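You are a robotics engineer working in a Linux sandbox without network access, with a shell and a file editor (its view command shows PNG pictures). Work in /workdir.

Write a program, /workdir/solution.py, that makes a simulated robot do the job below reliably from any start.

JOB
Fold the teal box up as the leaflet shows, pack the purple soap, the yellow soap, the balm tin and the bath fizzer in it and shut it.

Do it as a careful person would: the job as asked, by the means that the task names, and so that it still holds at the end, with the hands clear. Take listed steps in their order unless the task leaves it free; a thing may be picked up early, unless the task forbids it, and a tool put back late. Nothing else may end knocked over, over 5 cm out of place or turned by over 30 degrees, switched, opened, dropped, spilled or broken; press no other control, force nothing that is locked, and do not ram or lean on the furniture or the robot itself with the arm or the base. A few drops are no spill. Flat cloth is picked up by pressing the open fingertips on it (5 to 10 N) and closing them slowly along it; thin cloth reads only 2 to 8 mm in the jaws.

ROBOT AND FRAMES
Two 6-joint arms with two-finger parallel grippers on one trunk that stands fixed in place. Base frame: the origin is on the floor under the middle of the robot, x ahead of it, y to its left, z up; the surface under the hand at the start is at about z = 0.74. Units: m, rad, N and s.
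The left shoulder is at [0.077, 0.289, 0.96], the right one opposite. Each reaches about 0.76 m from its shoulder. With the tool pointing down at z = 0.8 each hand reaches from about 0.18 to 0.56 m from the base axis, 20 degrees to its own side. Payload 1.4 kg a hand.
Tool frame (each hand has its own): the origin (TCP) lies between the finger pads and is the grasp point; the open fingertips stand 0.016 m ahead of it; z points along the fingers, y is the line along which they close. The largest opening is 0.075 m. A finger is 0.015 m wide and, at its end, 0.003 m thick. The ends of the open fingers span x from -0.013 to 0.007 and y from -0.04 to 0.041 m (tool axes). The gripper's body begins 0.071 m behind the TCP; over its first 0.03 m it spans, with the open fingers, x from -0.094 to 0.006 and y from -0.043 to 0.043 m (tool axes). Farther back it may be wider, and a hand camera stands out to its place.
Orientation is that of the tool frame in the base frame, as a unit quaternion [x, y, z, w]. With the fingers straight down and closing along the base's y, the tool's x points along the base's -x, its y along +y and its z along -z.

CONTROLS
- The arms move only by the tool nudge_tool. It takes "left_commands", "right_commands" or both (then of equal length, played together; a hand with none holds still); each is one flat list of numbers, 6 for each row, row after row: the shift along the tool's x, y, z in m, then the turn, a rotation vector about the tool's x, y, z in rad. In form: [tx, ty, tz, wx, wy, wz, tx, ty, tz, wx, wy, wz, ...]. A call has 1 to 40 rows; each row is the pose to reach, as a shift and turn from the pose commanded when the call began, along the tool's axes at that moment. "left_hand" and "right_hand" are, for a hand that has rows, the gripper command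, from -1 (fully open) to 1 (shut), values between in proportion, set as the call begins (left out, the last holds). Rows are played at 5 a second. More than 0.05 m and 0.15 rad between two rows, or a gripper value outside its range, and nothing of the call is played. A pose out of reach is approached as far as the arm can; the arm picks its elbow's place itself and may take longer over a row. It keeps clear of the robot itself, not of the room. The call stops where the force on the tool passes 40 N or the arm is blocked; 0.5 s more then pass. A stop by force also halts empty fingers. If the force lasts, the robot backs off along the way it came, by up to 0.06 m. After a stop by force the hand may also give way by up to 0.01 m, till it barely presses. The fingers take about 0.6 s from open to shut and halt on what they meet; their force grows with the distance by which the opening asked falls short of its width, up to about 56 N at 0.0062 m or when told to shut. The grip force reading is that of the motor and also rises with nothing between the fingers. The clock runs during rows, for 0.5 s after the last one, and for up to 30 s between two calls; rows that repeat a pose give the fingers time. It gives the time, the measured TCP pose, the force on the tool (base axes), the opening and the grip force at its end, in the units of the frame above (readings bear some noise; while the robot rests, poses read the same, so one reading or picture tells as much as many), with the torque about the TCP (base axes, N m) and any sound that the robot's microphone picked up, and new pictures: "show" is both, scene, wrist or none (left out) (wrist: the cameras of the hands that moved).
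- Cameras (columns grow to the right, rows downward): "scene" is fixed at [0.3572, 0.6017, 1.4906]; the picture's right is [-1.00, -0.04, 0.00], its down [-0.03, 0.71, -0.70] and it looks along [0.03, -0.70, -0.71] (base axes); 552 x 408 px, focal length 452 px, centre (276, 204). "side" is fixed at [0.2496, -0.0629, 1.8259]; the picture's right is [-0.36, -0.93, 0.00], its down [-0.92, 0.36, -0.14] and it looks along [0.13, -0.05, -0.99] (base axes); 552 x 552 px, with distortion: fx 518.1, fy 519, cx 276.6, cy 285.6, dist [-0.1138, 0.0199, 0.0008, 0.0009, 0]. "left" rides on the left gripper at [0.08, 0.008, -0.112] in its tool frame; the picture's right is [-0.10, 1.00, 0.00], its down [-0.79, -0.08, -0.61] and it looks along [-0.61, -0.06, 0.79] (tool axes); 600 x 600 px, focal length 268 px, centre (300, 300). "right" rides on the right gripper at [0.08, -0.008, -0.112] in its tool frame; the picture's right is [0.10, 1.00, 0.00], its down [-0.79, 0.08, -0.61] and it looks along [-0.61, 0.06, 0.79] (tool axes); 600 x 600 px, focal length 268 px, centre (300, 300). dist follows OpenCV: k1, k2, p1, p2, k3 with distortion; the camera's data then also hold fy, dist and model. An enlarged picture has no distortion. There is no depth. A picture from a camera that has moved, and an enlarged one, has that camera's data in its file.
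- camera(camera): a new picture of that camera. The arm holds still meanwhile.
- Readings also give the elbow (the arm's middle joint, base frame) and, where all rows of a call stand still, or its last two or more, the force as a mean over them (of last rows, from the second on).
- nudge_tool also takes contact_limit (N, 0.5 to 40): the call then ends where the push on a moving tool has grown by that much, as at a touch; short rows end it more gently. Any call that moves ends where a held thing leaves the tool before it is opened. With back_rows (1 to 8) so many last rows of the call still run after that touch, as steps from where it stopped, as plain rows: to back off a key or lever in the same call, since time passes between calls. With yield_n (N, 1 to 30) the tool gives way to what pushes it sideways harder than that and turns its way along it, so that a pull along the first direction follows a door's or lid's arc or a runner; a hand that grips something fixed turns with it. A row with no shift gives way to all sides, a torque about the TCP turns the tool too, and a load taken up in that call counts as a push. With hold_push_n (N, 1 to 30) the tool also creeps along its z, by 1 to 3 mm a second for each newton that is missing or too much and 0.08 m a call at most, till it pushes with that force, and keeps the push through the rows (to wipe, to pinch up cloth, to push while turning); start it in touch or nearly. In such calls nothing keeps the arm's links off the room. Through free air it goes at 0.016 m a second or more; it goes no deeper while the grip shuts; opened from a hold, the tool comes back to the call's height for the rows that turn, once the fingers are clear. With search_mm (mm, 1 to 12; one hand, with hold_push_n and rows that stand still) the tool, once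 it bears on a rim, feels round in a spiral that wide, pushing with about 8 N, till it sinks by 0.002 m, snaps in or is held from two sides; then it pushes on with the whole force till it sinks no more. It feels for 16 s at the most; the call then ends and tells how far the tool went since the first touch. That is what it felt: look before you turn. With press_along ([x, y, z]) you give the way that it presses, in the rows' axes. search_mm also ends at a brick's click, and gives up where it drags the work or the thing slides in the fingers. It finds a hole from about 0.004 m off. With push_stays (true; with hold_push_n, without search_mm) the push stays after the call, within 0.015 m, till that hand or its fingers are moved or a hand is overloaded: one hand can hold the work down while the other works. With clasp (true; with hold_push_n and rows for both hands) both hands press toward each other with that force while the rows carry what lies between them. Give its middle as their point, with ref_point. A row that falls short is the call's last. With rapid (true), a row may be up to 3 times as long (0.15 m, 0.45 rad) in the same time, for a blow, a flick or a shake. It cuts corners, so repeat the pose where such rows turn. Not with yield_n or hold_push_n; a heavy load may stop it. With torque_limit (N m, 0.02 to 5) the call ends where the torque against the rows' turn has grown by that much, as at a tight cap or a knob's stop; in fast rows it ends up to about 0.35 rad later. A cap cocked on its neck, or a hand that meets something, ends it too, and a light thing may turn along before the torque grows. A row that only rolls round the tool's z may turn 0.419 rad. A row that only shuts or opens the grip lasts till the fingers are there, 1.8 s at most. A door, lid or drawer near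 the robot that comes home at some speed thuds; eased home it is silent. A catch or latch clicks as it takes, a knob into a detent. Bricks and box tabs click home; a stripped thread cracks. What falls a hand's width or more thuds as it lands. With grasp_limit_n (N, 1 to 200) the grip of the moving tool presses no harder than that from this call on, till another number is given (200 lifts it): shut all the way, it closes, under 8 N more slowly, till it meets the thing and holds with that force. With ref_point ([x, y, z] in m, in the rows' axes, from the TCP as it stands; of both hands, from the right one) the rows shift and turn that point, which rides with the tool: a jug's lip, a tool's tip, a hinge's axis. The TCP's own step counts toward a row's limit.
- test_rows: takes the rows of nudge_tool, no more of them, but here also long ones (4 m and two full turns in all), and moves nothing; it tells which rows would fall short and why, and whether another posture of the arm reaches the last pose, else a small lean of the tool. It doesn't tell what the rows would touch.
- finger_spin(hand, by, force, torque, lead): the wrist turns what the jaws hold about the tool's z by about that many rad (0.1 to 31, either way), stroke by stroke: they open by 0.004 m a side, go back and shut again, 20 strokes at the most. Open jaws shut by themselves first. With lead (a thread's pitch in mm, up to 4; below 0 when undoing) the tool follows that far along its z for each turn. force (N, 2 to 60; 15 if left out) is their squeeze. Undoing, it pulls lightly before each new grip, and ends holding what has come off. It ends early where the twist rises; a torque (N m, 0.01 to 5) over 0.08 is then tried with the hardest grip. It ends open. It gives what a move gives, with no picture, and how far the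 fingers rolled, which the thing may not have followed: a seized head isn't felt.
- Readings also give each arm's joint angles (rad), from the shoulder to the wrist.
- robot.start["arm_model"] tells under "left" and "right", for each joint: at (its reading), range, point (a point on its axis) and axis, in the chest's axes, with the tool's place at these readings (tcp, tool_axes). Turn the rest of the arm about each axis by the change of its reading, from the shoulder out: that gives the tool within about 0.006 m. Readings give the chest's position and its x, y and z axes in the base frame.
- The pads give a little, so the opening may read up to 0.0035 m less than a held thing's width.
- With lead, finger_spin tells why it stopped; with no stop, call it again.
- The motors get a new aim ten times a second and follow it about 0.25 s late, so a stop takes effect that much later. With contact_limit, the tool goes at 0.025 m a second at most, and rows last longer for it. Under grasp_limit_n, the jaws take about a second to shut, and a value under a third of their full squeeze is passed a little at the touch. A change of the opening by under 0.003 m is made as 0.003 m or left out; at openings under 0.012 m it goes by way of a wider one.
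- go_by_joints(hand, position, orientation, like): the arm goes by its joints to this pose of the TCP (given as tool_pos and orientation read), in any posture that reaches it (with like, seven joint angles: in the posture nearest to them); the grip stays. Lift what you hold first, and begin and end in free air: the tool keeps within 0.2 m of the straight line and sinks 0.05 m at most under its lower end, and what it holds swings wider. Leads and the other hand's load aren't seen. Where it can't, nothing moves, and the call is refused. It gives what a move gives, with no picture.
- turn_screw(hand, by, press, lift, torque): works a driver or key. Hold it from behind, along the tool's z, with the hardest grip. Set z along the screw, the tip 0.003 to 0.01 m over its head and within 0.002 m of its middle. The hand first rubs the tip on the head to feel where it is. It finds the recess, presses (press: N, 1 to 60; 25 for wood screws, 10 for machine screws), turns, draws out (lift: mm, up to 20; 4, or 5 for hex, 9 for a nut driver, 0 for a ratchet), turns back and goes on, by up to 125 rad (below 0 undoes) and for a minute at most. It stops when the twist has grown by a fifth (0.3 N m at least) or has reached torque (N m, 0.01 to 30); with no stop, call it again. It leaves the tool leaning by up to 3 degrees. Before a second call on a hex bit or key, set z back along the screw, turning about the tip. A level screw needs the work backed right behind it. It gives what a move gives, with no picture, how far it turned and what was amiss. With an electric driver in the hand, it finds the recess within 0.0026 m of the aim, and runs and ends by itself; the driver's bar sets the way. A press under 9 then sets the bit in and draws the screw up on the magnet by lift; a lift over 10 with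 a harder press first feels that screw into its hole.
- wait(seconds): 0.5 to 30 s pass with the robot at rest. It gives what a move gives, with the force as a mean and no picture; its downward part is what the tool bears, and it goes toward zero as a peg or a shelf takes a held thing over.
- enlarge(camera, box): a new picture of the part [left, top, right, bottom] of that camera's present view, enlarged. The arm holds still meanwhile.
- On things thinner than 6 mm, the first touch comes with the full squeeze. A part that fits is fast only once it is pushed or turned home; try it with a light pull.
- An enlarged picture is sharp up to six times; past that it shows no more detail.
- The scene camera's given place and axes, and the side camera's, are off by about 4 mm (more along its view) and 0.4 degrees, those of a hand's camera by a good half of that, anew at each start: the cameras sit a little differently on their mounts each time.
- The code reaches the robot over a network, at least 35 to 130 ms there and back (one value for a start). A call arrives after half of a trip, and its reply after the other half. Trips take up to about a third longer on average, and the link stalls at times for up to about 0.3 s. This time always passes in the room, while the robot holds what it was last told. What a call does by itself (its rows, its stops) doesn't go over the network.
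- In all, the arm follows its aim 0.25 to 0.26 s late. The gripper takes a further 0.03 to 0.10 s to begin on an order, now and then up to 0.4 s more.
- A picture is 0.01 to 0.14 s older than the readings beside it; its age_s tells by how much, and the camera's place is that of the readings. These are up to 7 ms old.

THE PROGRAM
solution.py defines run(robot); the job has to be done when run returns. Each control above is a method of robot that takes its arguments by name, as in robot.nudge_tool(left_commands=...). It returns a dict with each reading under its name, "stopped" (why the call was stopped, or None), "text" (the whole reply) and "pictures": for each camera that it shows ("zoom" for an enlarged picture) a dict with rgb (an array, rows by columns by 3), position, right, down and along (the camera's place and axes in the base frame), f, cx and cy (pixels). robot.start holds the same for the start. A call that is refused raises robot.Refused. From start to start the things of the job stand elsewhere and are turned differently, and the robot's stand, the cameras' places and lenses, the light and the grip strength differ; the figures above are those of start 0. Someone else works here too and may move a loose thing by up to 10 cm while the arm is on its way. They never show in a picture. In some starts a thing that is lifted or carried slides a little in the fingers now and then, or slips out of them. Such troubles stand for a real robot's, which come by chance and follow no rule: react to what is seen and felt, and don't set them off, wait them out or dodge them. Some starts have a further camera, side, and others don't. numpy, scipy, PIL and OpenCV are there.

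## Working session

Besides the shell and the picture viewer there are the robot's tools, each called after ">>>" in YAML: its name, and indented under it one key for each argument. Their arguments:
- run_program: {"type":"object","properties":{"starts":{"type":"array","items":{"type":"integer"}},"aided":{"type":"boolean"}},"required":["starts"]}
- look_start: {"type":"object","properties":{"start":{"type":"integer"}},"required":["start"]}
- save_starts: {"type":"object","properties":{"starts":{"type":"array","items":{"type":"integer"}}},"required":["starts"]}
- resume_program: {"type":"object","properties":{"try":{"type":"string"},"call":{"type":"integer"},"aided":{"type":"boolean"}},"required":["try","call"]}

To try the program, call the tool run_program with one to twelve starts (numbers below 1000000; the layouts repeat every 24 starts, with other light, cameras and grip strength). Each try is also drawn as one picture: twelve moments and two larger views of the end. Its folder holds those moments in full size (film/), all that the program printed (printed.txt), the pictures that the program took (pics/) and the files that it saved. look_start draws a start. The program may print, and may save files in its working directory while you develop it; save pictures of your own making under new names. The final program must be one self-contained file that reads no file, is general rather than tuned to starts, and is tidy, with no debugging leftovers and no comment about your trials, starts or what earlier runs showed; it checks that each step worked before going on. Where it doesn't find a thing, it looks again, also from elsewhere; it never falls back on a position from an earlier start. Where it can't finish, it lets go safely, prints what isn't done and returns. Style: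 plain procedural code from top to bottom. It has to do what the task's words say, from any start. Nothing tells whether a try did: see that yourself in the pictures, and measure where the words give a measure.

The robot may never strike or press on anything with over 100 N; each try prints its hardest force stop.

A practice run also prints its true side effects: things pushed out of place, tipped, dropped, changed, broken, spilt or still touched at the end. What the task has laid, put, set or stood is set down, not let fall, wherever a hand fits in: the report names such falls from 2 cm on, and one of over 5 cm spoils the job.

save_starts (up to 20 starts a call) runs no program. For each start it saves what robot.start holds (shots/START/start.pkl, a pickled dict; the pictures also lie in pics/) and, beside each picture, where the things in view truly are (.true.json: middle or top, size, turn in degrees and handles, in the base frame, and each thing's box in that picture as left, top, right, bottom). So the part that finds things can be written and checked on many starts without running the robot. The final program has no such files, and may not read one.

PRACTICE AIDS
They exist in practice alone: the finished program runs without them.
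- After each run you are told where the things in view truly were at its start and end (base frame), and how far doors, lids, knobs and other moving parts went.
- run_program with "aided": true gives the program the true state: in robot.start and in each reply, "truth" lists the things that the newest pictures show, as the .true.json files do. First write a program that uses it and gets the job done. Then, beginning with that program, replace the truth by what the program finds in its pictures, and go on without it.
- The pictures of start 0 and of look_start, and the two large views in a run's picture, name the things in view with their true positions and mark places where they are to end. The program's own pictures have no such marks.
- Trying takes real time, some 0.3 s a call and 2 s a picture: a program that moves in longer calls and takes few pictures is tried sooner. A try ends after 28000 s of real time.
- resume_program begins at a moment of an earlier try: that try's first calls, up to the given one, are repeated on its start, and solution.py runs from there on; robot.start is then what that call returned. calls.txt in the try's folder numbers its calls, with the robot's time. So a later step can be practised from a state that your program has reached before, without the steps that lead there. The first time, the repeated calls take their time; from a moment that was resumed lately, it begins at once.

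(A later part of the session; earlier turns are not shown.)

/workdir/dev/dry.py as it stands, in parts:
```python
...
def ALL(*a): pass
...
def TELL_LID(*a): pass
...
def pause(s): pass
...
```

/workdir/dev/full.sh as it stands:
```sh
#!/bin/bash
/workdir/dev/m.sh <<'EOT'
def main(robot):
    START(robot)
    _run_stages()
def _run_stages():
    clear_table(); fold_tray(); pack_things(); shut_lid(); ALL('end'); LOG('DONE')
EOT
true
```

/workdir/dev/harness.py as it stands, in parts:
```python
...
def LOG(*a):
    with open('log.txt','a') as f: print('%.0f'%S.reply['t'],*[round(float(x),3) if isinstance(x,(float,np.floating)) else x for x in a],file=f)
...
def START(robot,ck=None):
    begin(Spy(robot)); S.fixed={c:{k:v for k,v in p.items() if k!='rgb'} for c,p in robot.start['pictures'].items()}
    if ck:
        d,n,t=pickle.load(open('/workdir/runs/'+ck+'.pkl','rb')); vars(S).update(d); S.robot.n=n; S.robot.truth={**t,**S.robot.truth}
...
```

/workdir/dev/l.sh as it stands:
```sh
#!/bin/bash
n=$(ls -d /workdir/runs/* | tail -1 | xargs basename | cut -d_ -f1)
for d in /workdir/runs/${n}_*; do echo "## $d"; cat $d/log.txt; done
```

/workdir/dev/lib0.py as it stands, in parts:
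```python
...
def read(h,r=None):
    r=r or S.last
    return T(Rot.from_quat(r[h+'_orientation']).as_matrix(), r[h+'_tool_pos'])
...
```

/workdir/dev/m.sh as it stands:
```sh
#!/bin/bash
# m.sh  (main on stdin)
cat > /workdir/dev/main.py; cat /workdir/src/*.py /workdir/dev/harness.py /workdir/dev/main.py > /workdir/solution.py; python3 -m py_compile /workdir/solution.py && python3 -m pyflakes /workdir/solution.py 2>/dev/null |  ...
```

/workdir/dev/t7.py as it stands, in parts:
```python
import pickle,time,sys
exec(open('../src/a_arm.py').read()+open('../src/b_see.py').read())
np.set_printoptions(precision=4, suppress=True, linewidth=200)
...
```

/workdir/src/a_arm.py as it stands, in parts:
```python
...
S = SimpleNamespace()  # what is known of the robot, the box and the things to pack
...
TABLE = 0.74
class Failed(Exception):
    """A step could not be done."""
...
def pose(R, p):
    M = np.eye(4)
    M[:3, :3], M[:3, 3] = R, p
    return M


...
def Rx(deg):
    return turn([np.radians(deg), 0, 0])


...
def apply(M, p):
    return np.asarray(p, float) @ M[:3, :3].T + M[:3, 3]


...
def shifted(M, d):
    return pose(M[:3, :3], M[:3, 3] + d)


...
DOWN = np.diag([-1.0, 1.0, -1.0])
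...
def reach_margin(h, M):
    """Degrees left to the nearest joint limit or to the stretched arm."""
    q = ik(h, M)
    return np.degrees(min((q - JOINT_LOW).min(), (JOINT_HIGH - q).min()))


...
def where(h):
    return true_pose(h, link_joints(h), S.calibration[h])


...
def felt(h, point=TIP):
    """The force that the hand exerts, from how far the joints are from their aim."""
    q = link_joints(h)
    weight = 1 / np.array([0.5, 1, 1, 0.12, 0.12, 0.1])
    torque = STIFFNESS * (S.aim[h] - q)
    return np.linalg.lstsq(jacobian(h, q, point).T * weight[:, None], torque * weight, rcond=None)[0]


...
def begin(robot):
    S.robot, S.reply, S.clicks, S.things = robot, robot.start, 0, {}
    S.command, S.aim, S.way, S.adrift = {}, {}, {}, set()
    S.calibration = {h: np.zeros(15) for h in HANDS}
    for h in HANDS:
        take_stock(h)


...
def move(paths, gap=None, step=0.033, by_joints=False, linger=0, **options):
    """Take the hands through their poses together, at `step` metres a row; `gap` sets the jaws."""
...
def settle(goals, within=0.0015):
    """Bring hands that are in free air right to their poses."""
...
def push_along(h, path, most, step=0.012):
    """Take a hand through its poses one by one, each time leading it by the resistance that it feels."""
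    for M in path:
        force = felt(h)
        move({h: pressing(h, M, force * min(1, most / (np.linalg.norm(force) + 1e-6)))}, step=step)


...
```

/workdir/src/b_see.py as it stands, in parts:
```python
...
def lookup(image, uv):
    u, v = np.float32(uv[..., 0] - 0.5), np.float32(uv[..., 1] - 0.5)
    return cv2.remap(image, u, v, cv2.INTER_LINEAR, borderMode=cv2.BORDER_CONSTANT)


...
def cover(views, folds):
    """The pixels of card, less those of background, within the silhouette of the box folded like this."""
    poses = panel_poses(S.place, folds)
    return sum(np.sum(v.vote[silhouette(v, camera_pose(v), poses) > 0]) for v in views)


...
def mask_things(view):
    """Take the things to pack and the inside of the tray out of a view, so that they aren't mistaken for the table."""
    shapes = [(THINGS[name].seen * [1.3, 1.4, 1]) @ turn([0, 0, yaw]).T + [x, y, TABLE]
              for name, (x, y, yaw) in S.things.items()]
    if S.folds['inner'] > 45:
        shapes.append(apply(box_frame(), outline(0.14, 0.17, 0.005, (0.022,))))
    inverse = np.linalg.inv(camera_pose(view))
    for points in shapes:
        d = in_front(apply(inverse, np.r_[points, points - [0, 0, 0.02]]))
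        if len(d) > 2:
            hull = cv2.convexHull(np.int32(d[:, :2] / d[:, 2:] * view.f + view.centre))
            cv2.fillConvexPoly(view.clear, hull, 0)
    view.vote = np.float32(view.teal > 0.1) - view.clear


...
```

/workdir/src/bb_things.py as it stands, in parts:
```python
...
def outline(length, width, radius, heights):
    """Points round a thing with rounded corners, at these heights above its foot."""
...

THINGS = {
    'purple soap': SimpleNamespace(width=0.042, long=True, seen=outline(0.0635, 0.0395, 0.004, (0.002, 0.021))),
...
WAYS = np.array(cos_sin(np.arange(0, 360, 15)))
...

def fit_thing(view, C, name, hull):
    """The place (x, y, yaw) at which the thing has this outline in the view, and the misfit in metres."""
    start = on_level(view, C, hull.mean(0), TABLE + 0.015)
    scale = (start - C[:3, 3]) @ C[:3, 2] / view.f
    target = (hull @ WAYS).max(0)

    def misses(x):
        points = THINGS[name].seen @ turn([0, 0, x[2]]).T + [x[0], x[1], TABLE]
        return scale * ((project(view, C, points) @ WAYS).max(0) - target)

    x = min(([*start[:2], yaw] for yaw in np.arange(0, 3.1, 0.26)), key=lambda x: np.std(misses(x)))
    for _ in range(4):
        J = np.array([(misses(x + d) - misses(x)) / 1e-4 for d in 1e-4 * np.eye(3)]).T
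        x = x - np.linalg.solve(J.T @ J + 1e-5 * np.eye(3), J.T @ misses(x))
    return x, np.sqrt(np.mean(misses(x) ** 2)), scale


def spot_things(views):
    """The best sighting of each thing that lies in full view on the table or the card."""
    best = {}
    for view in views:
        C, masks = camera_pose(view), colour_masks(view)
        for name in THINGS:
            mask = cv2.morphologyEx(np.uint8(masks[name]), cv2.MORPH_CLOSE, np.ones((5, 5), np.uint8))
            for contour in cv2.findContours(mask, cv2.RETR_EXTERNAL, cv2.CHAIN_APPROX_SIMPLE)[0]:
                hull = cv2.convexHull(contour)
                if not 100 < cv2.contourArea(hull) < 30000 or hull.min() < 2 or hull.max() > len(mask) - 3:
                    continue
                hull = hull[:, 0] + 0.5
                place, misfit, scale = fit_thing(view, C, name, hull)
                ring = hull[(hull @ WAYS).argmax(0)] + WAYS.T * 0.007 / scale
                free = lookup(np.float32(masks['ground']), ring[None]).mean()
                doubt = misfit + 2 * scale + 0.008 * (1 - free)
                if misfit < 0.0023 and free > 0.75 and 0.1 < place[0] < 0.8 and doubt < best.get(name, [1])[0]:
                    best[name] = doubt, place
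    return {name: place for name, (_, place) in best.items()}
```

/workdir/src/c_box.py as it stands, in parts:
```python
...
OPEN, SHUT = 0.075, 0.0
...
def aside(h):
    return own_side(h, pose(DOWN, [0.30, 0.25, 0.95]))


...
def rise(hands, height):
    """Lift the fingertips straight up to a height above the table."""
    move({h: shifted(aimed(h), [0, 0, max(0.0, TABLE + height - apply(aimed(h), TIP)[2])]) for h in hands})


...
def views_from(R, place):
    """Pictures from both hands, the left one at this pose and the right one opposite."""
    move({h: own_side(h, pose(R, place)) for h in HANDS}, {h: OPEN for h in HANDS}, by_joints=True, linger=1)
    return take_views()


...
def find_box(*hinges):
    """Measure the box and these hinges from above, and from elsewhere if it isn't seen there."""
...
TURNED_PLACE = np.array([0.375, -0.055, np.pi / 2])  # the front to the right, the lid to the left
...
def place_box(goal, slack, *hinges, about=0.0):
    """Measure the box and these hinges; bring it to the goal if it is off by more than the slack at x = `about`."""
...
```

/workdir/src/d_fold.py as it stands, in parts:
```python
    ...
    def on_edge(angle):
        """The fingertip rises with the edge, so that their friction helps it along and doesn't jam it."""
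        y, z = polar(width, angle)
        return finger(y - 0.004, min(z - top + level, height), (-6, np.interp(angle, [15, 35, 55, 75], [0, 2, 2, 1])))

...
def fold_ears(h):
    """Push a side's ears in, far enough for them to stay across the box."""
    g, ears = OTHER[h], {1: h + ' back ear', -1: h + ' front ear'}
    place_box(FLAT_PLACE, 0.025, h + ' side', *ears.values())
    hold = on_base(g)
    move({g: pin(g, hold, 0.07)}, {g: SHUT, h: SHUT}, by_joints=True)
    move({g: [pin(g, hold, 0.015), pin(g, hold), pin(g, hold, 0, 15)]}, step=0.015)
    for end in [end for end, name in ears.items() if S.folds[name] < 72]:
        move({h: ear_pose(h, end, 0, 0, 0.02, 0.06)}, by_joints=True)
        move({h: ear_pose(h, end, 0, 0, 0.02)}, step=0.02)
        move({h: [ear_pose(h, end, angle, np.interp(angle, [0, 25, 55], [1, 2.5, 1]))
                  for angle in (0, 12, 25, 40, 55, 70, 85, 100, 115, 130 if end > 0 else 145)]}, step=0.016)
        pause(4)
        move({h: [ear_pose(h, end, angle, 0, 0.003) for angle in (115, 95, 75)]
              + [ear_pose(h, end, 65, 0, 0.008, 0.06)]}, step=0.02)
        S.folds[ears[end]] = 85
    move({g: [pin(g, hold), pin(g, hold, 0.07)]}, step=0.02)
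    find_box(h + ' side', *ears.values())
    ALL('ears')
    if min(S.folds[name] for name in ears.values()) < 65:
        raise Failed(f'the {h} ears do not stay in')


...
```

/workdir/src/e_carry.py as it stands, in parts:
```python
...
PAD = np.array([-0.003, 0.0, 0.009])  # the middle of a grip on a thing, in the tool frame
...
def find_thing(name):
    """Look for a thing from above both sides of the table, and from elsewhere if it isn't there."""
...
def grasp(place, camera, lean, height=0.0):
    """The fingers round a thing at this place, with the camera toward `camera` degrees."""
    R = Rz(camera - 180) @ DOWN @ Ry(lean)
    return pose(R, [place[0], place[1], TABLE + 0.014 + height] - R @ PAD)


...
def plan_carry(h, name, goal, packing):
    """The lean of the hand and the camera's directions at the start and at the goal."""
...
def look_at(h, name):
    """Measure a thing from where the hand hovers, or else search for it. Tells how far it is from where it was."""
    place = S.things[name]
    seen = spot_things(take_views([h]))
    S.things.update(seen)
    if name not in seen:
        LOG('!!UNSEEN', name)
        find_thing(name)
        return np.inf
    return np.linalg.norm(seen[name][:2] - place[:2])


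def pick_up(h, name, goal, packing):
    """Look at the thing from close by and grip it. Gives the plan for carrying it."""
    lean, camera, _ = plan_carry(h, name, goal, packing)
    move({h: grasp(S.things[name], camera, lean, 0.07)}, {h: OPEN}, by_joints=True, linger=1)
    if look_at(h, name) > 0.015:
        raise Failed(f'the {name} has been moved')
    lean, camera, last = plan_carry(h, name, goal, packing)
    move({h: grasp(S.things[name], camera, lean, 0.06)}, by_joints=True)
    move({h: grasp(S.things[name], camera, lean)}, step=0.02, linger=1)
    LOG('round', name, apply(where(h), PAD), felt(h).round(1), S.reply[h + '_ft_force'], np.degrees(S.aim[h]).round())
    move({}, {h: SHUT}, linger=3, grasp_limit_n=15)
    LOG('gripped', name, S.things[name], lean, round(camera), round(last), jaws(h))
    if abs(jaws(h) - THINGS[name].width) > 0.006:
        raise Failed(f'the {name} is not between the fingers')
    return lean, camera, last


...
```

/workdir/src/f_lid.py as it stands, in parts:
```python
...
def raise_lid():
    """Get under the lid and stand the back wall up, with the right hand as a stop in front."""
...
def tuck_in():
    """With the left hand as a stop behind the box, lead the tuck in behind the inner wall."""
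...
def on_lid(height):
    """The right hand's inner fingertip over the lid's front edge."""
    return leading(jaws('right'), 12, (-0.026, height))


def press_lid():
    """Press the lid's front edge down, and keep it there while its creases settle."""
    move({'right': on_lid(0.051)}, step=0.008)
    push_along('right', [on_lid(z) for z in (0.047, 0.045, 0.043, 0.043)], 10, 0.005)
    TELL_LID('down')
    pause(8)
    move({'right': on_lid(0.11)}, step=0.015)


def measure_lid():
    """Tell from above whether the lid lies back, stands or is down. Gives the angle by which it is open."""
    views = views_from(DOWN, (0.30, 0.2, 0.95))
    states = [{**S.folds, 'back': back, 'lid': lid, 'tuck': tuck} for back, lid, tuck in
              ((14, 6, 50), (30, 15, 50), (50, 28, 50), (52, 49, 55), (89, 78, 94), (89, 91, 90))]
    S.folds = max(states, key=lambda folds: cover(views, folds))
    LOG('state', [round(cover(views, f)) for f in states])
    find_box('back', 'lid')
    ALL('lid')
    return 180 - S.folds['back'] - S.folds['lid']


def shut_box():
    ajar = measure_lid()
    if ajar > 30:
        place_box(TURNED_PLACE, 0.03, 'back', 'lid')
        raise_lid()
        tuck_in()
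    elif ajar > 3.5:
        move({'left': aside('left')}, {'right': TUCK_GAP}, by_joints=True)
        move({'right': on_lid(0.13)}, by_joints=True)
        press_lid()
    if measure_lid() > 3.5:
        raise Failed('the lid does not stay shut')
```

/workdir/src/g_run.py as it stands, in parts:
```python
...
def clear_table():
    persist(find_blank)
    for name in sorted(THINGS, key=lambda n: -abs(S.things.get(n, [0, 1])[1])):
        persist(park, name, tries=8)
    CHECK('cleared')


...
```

View /tmp/s.png

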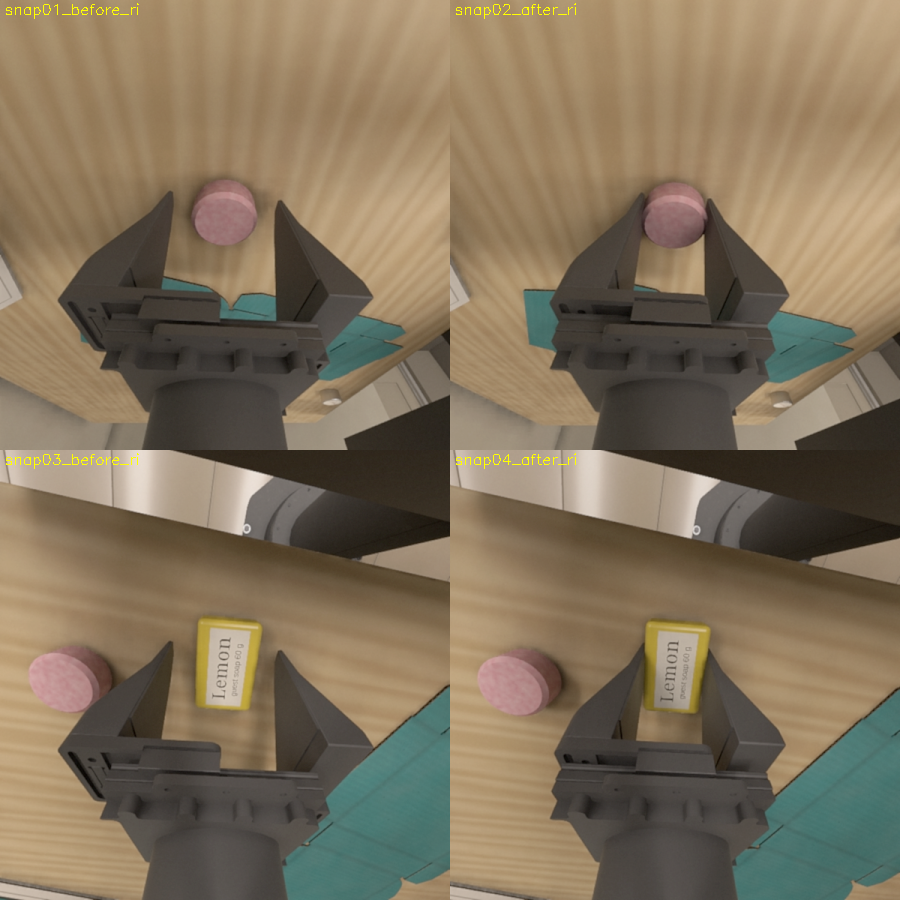

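```bash
cd /workdir; python3 - <<'EOF'
p='src/bb_things.py'; s=open(p).read()
old=s[s.index("THINGS = {"):s.index("WAYS =")]
new='''SOAP = SimpleNamespace(width=0.042, long=True, flat=outline(0.0635, 0.0395, 0.004, (0.002, 0.021)))
SOAP_ON_EDGE = outline(0.0635, 0.02, 0.003, (0.002, 0.04))
THINGS = {'purple soap': SOAP, 'yellow soap': SOAP,
          'balm tin': SimpleNamespace(width=0.043, long=False, flat=outline(0.043, 0.043, 0.0215, (0.02,))),
          'bath fizzer': SimpleNamespace(width=0.046, long=False, flat=outline(0.045, 0.045, 0.0225, (0.002, 0.023)))}
'''
s=s.replace(old,new)
s=s.replace('''def fit_thing(view, C, name, hull):
    """The place (x, y, yaw) at which the thing has this outline in the view, and the misfit in metres."""''','''def fit_shape(view, C, shape, hull):
    """The place (x, y, yaw) at which the shape has this outline in the view, the misfit and a pixel's size there."""''')
s=s.replace("points = THINGS[name].seen @ turn","points = shape @ turn")
old=s[s.index("                place, misfit, scale = fit_thing("):]
new='''                for shape in [THINGS[name].flat] + [SOAP_ON_EDGE] * THINGS[name].long:
                    place, misfit, scale = fit_shape(view, C, shape, hull)
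                    ring = hull[(hull @ WAYS).argmax(0)] + WAYS.T * 0.007 / scale
                    free = lookup(np.float32(masks['ground']), ring[None]).mean()
                    doubt = misfit + 2 * scale + 0.008 * (1 - free) + 0.001 * (shape is SOAP_ON_EDGE)
                    if misfit < 0.0023 and free > 0.75 and 0.1 < place[0] < 0.8 and doubt < best.get(name, [1])[0]:
                        best[name] = doubt, place
                        S.on_edge[name] = shape is SOAP_ON_EDGE
    return {name: place for name, (_, place) in best.items()}
'''
s=s.replace(old,new)
open(p,'w').write(s)
p='src/b_see.py'; s=open(p).read()
s=s.replace("THINGS[name].seen","THINGS[name].flat")
open(p,'w').write(s)
p='src/a_arm.py'; s=open(p).read()
s=s.replace("S.robot, S.reply, S.clicks, S.things = robot, robot.start, 0, {}","S.robot, S.reply, S.clicks, S.things, S.on_edge = robot, robot.start, 0, {}, {}")
open(p,'w').write(s)
p='src/e_carry.py'; s=open(p).read()
old=s[s.index("def pick_up("):s.index("    move({}, {h: SHUT}, linger=3, grasp_limit_n=15)")]
new='''def lay_flat(h, M):
    """Grip a soap that stands on its edge at this pose, and tip it onto its face."""
    move({h: M}, step=0.02)
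    move({}, {h: SHUT}, linger=3, grasp_limit_n=15)
    tipped = max((M @ pose(Rx(angle), PAD - Rx(angle) @ PAD) for angle in (45, -45)), key=lambda T: reach_margin(h, T))
    move({h: tipped}, step=0.02)
    move({}, {h: 0.045}, linger=2, grasp_limit_n=200)
    move({h: shifted(tipped, -0.06 * tipped[:3, 2])}, step=0.015)


def pick_up(h, name, goal, packing):
    """Look at the thing from close by and grip it. Gives the plan for carrying it."""
    for height, slack in ((0.07, 0.015), (0.042, 0.008)):
        lean, camera, last = plan_carry(h, name, goal, packing)
        move({h: grasp(S.things[name], camera, lean, height)}, {h: OPEN}, by_joints=True, linger=1)
        if look_at(h, name) > slack:
            raise Failed(f'the {name} has been moved')
    if S.on_edge[name]:
        lay_flat(h, grasp(S.things[name], camera, lean, 0.018))
        raise Failed(f'the {name} stood on its edge')
    move({h: grasp(S.things[name], camera, lean)}, step=0.02, linger=1)
    LOG('round', name, apply(where(h), PAD), felt(h).round(1))
    if apply(where(h), PAD)[2] > TABLE + 0.021:
        raise Failed(f'the fingers did not come down round the {name}')
'''
s=s.replace(old,new)
s=s.replace("""        LOG('!!UNSEEN', name)
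        find_thing(name)
""","""        LOG('!!UNSEEN', name)
        rise([h], 0.1)
        find_thing(name)
""")
open(p,'w').write(s)
p='src/d_fold.py'; s=open(p).read()
s=s.replace("115, 130 if end > 0 else 145)","115, 138 if end > 0 else 145)")
open(p,'w').write(s)
p='src/f_lid.py'; s=open(p).read()
old=s[s.index("def press_lid("):]
new='''def press_lid():
    """Press the lid's front edge down, and keep it there while its creases settle. Tells whether it went all the way."""
    move({'right': on_lid(0.051)}, step=0.008)
    push_along('right', [on_lid(z) for z in (0.047, 0.045, 0.043, 0.043)], 10, 0.005)
    TELL_LID('down')
    home = np.linalg.norm(felt('right')) < 8
    pause(8)
    move({'right': on_lid(0.11)}, step=0.015)
    return home


def measure_lid():
    """Tell from above whether the lid lies back, stands or is down. Gives the angle by which it is open."""
    views = views_from(DOWN, (0.30, 0.2, 0.95))
    states = [{**S.folds, 'back': back, 'lid': lid, 'tuck': tuck} for back, lid, tuck in
              ((14, 6, 50), (30, 15, 50), (50, 28, 50), (52, 49, 55), (89, 78, 94), (89, 91, 90))]
    S.folds = max(states, key=lambda folds: cover(views, folds))
    LOG('state', [round(cover(views, f)) for f in states])
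    find_box(*(['lid'] if S.folds['back'] > 80 else ['back', 'lid']))
    ALL('lid')
    return 180 - S.folds['back'] - S.folds['lid']


def shut_box():
    if measure_lid() > 30:
        place_box(TURNED_PLACE, 0.03, 'back', 'lid')
        raise_lid()
        tuck_in()
        if measure_lid() > 30:
            raise Failed('the lid springs open')
    move({'left': aside('left')}, {'right': 0.05}, by_joints=True)
    move({'right': on_lid(0.13)}, by_joints=True)
    if not press_lid() or measure_lid() > 5:
        raise Failed('the lid does not stay shut')
'''
new=new.replace("    home = np","    down = np").replace("return home","return down")
s=s.replace(old,new)
open(p,'w').write(s)
EOF
cat dev/dry.py | tail -40; dev/m.sh <<'EOF'
def main(robot):
    START(robot)
    clear_table()
EOF
```

```text
        d=b[:,:3]-o; p=o+np.clip(d@u,-0.21,0.21)[:,None]*u+np.clip(d@w,0,0.297)[:,None]*w
        out.append((np.linalg.norm(b[:,:3]-p,axis=1)-b[:,3]).min())
    return np.array(out)
REC=[]
def TRUE(*a): pass
def ALL(*a): pass
def TELL(*a): pass
def TELL_LID(*a): pass
def CHECK(*a): pass
class R: pass
def setup(place):
    nominal(place); S.aim={h:ik(h,home(h)) for h in HANDS}; S.way={h:np.zeros(6) for h in HANDS}; S.adrift=set(); S.things={}; S.clicks=0
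    S.reply={h+'_grip_width':0.075 for h in HANDS}; S.reply.update({h+'_finger_force':15 for h in HANDS}); S.reply.update({h+'_ft_force':0 for h in HANDS}); REC.clear()
def reading(h): return fk(h,S.aim[h])
def pressing(h,M,force,point=TIP): return M
def play_rows(rows,gap,options):
    for h,g in gap.items(): S.reply[h+'_grip_width']=max(g,0.003) if g!=0.035 else 0.065
    st=[f for f in traceback.extract_stack() if f.name not in('move','play_rows','push_along','settle','rise')][-1]
    for row in zip(*rows.values()):
        for h,q in zip(rows,row): S.aim[h]=q
        REC.append((f'{st.name}:{st.lineno}',dict(S.aim),{h:jaws(h) for h in HANDS}))
def take_views(*a): return []
def locate(*a): return True
def pause(s): pass
def report(tag):
    m={}
    for w,q,g in REC:
        M={h:fk(h,q[h]) for h in HANDS}
        vals={'reach':min(np.degrees(min((q[h]-JOINT_LOW).min(),(JOINT_HIGH-q[h]).min())) for h in HANDS),
              'arms':1000*clearance(M['left'],M['right'],round(g['left'],2),round(g['right'],2)),
              'body':1000*min(body_clear(h,M[h],round(g[h],2)) for h in HANDS),
              'leaf':1000*min(leaf_clear(balls(h,M[h],round(g[h],2))).min() for h in HANDS)}
        for k,v in vals.items():
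            if k not in m or v<m[k][0]: m[k]=(round(float(v)),w)
    print(f'{tag:28s}',' '.join(f'{k} {v[0]:4d} {v[1]:20s}' for k,v in m.items())); REC.clear()
def attempt(f,*a):
    try: f(*a)
    except Failed as e: pass
    report(f.__name__+' '+' '.join(x for x in a if isinstance(x,str)))
FRONT=LID=()
```

>>> resume_program:
  try: "119_start24"
  call: 45
  aided: true

```text
start 24: the program ran to its end; ended at 170 s after 76 calls; force stops 0; side effects: none; picture: runs/122_start24/film.png
truly, at the start (base frame, m): teal box middle [0.394, 0.01, 0.741], turned -111.0 degrees; purple soap middle [0.426, 0.179, 0.751], turned 137.0 degrees; teal box inside top [0.396, 0.009, 0.743], turned -111.0 degrees; yellow soap middle [0.253, -0.265, 0.751], turned -175.0 degrees; balm tin middle [0.245, 0.231, 0.75], turned 130.0 degrees; bath fizzer middle [0.486, -0.266, 0.752], turned 159.0 degrees; teal box right side middle [0.354, -0.096, 0.741], turned to 0.0 degrees (shut 90.0, open 0.0); teal box right front ear middle [0.26, -0.06, 0.741], turned to -0.0 degrees (shut 90.0, open 0.0); teal box right back ear middle [0.445, -0.13, 0.741], turned to 0.0 degrees (shut 90.0, open 0.0); teal box left front ear middle [0.34, 0.151, 0.741], turned to -0.0 degrees (shut 90.0, open 0.0); teal box front wall middle [0.302, 0.045, 0.741], turned to -0.0 degrees (shut 90.0, open 0.0); teal box wall top middle [0.279, 0.054, 0.741], turned to -0.0 degrees (shut 90.0, open 0.0); teal box inner wall middle [0.256, 0.062, 0.741], turned to 0.0 degrees (shut 90.0, open 0.0); teal box left side middle [0.434, 0.116, 0.741], turned to 0.0 degrees (shut 90.0, open 0.0); teal box back wall middle [0.486, -0.025, 0.741], turned to -0.0 degrees (shut 90.0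, open 0.0); teal box right lid wing middle [0.538, -0.156, 0.741], turned to 0.0 degrees (shut 90.0, open 0.0)
truly, at the end (base frame, m): 
truly, parts that move: teal box right side turns from 90 (shut) to 0 (open) degrees: 0 at the start, 0 to 0 on the way, 0 at the end; teal box right front ear turns from 90 (shut) to 0 (open) degrees: -0 at the start, -0 to -0 on the way, -0 at the end; teal box right back ear turns from 90 (shut) to 0 (open) degrees: 0 at the start, 0 to 0 on the way, 0 at the end; teal box left front ear turns from 90 (shut) to 0 (open) degrees: -0 at the start, -0 to -0 on the way, -0 at the end; teal box front wall turns from 90 (shut) to 0 (open) degrees: -0 at the start, -0 to -0 on the way, -0 at the end; teal box wall top turns from 90 (shut) to 0 (open) degrees: -0 at the start, -0 to -0 on the way, -0 at the end; teal box inner wall turns from 90 (shut) to 0 (open) degrees: 0 at the start, 0 to 0 on the way, 0 at the end; teal box left side turns from 90 (shut) to 0 (open) degrees: 0 at the start, 0 to 0 on the way, 0 at the end
```

```bash
cd /workdir; dev/l.sh | grep -v "LOOK True\|from" | cut -c1-200
```

```text
## /workdir/runs/122_start24
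101 !!FAILED park ['yellow soap'] the yellow soap stood on its edge
111 round yellow soap [ 0.26   -0.2407  0.76  ] [-1.  -0.5 -3.9]
115 gripped yellow soap [ 0.2603 -0.2427 -0.0433] 15 178 180 0.042
119 down yellow soap 0.042 [ 0.3792 -0.367   0.7591] [-1.  -0.7 -1.5]
123 lies yellow soap 0.002
131 round balm tin [0.2422 0.2342 0.7525] [-0.2 -0.1  3.7]
135 gripped balm tin [0.2416 0.2341 0.15  ] 0 120 211 0.042
142 down balm tin 0.042 [0.2904 0.439  0.753 ] [-0.3  0.4 -0. ]
146 lies balm tin 0.0
154 round purple soap [0.4231 0.1797 0.7546] [-0.4  0.7  0.5]
157 gripped purple soap [0.4238 0.1812 2.3988] 0 137 180 0.042
162 down purple soap 0.042 [0.3903 0.4398 0.7524] [-0.4  0.2  0.8]
167 lies purple soap 0.001
170 == checkpoint cleared call 76
```

```bash
cd /workdir; dev/full.sh
```

```text
(no output)
```

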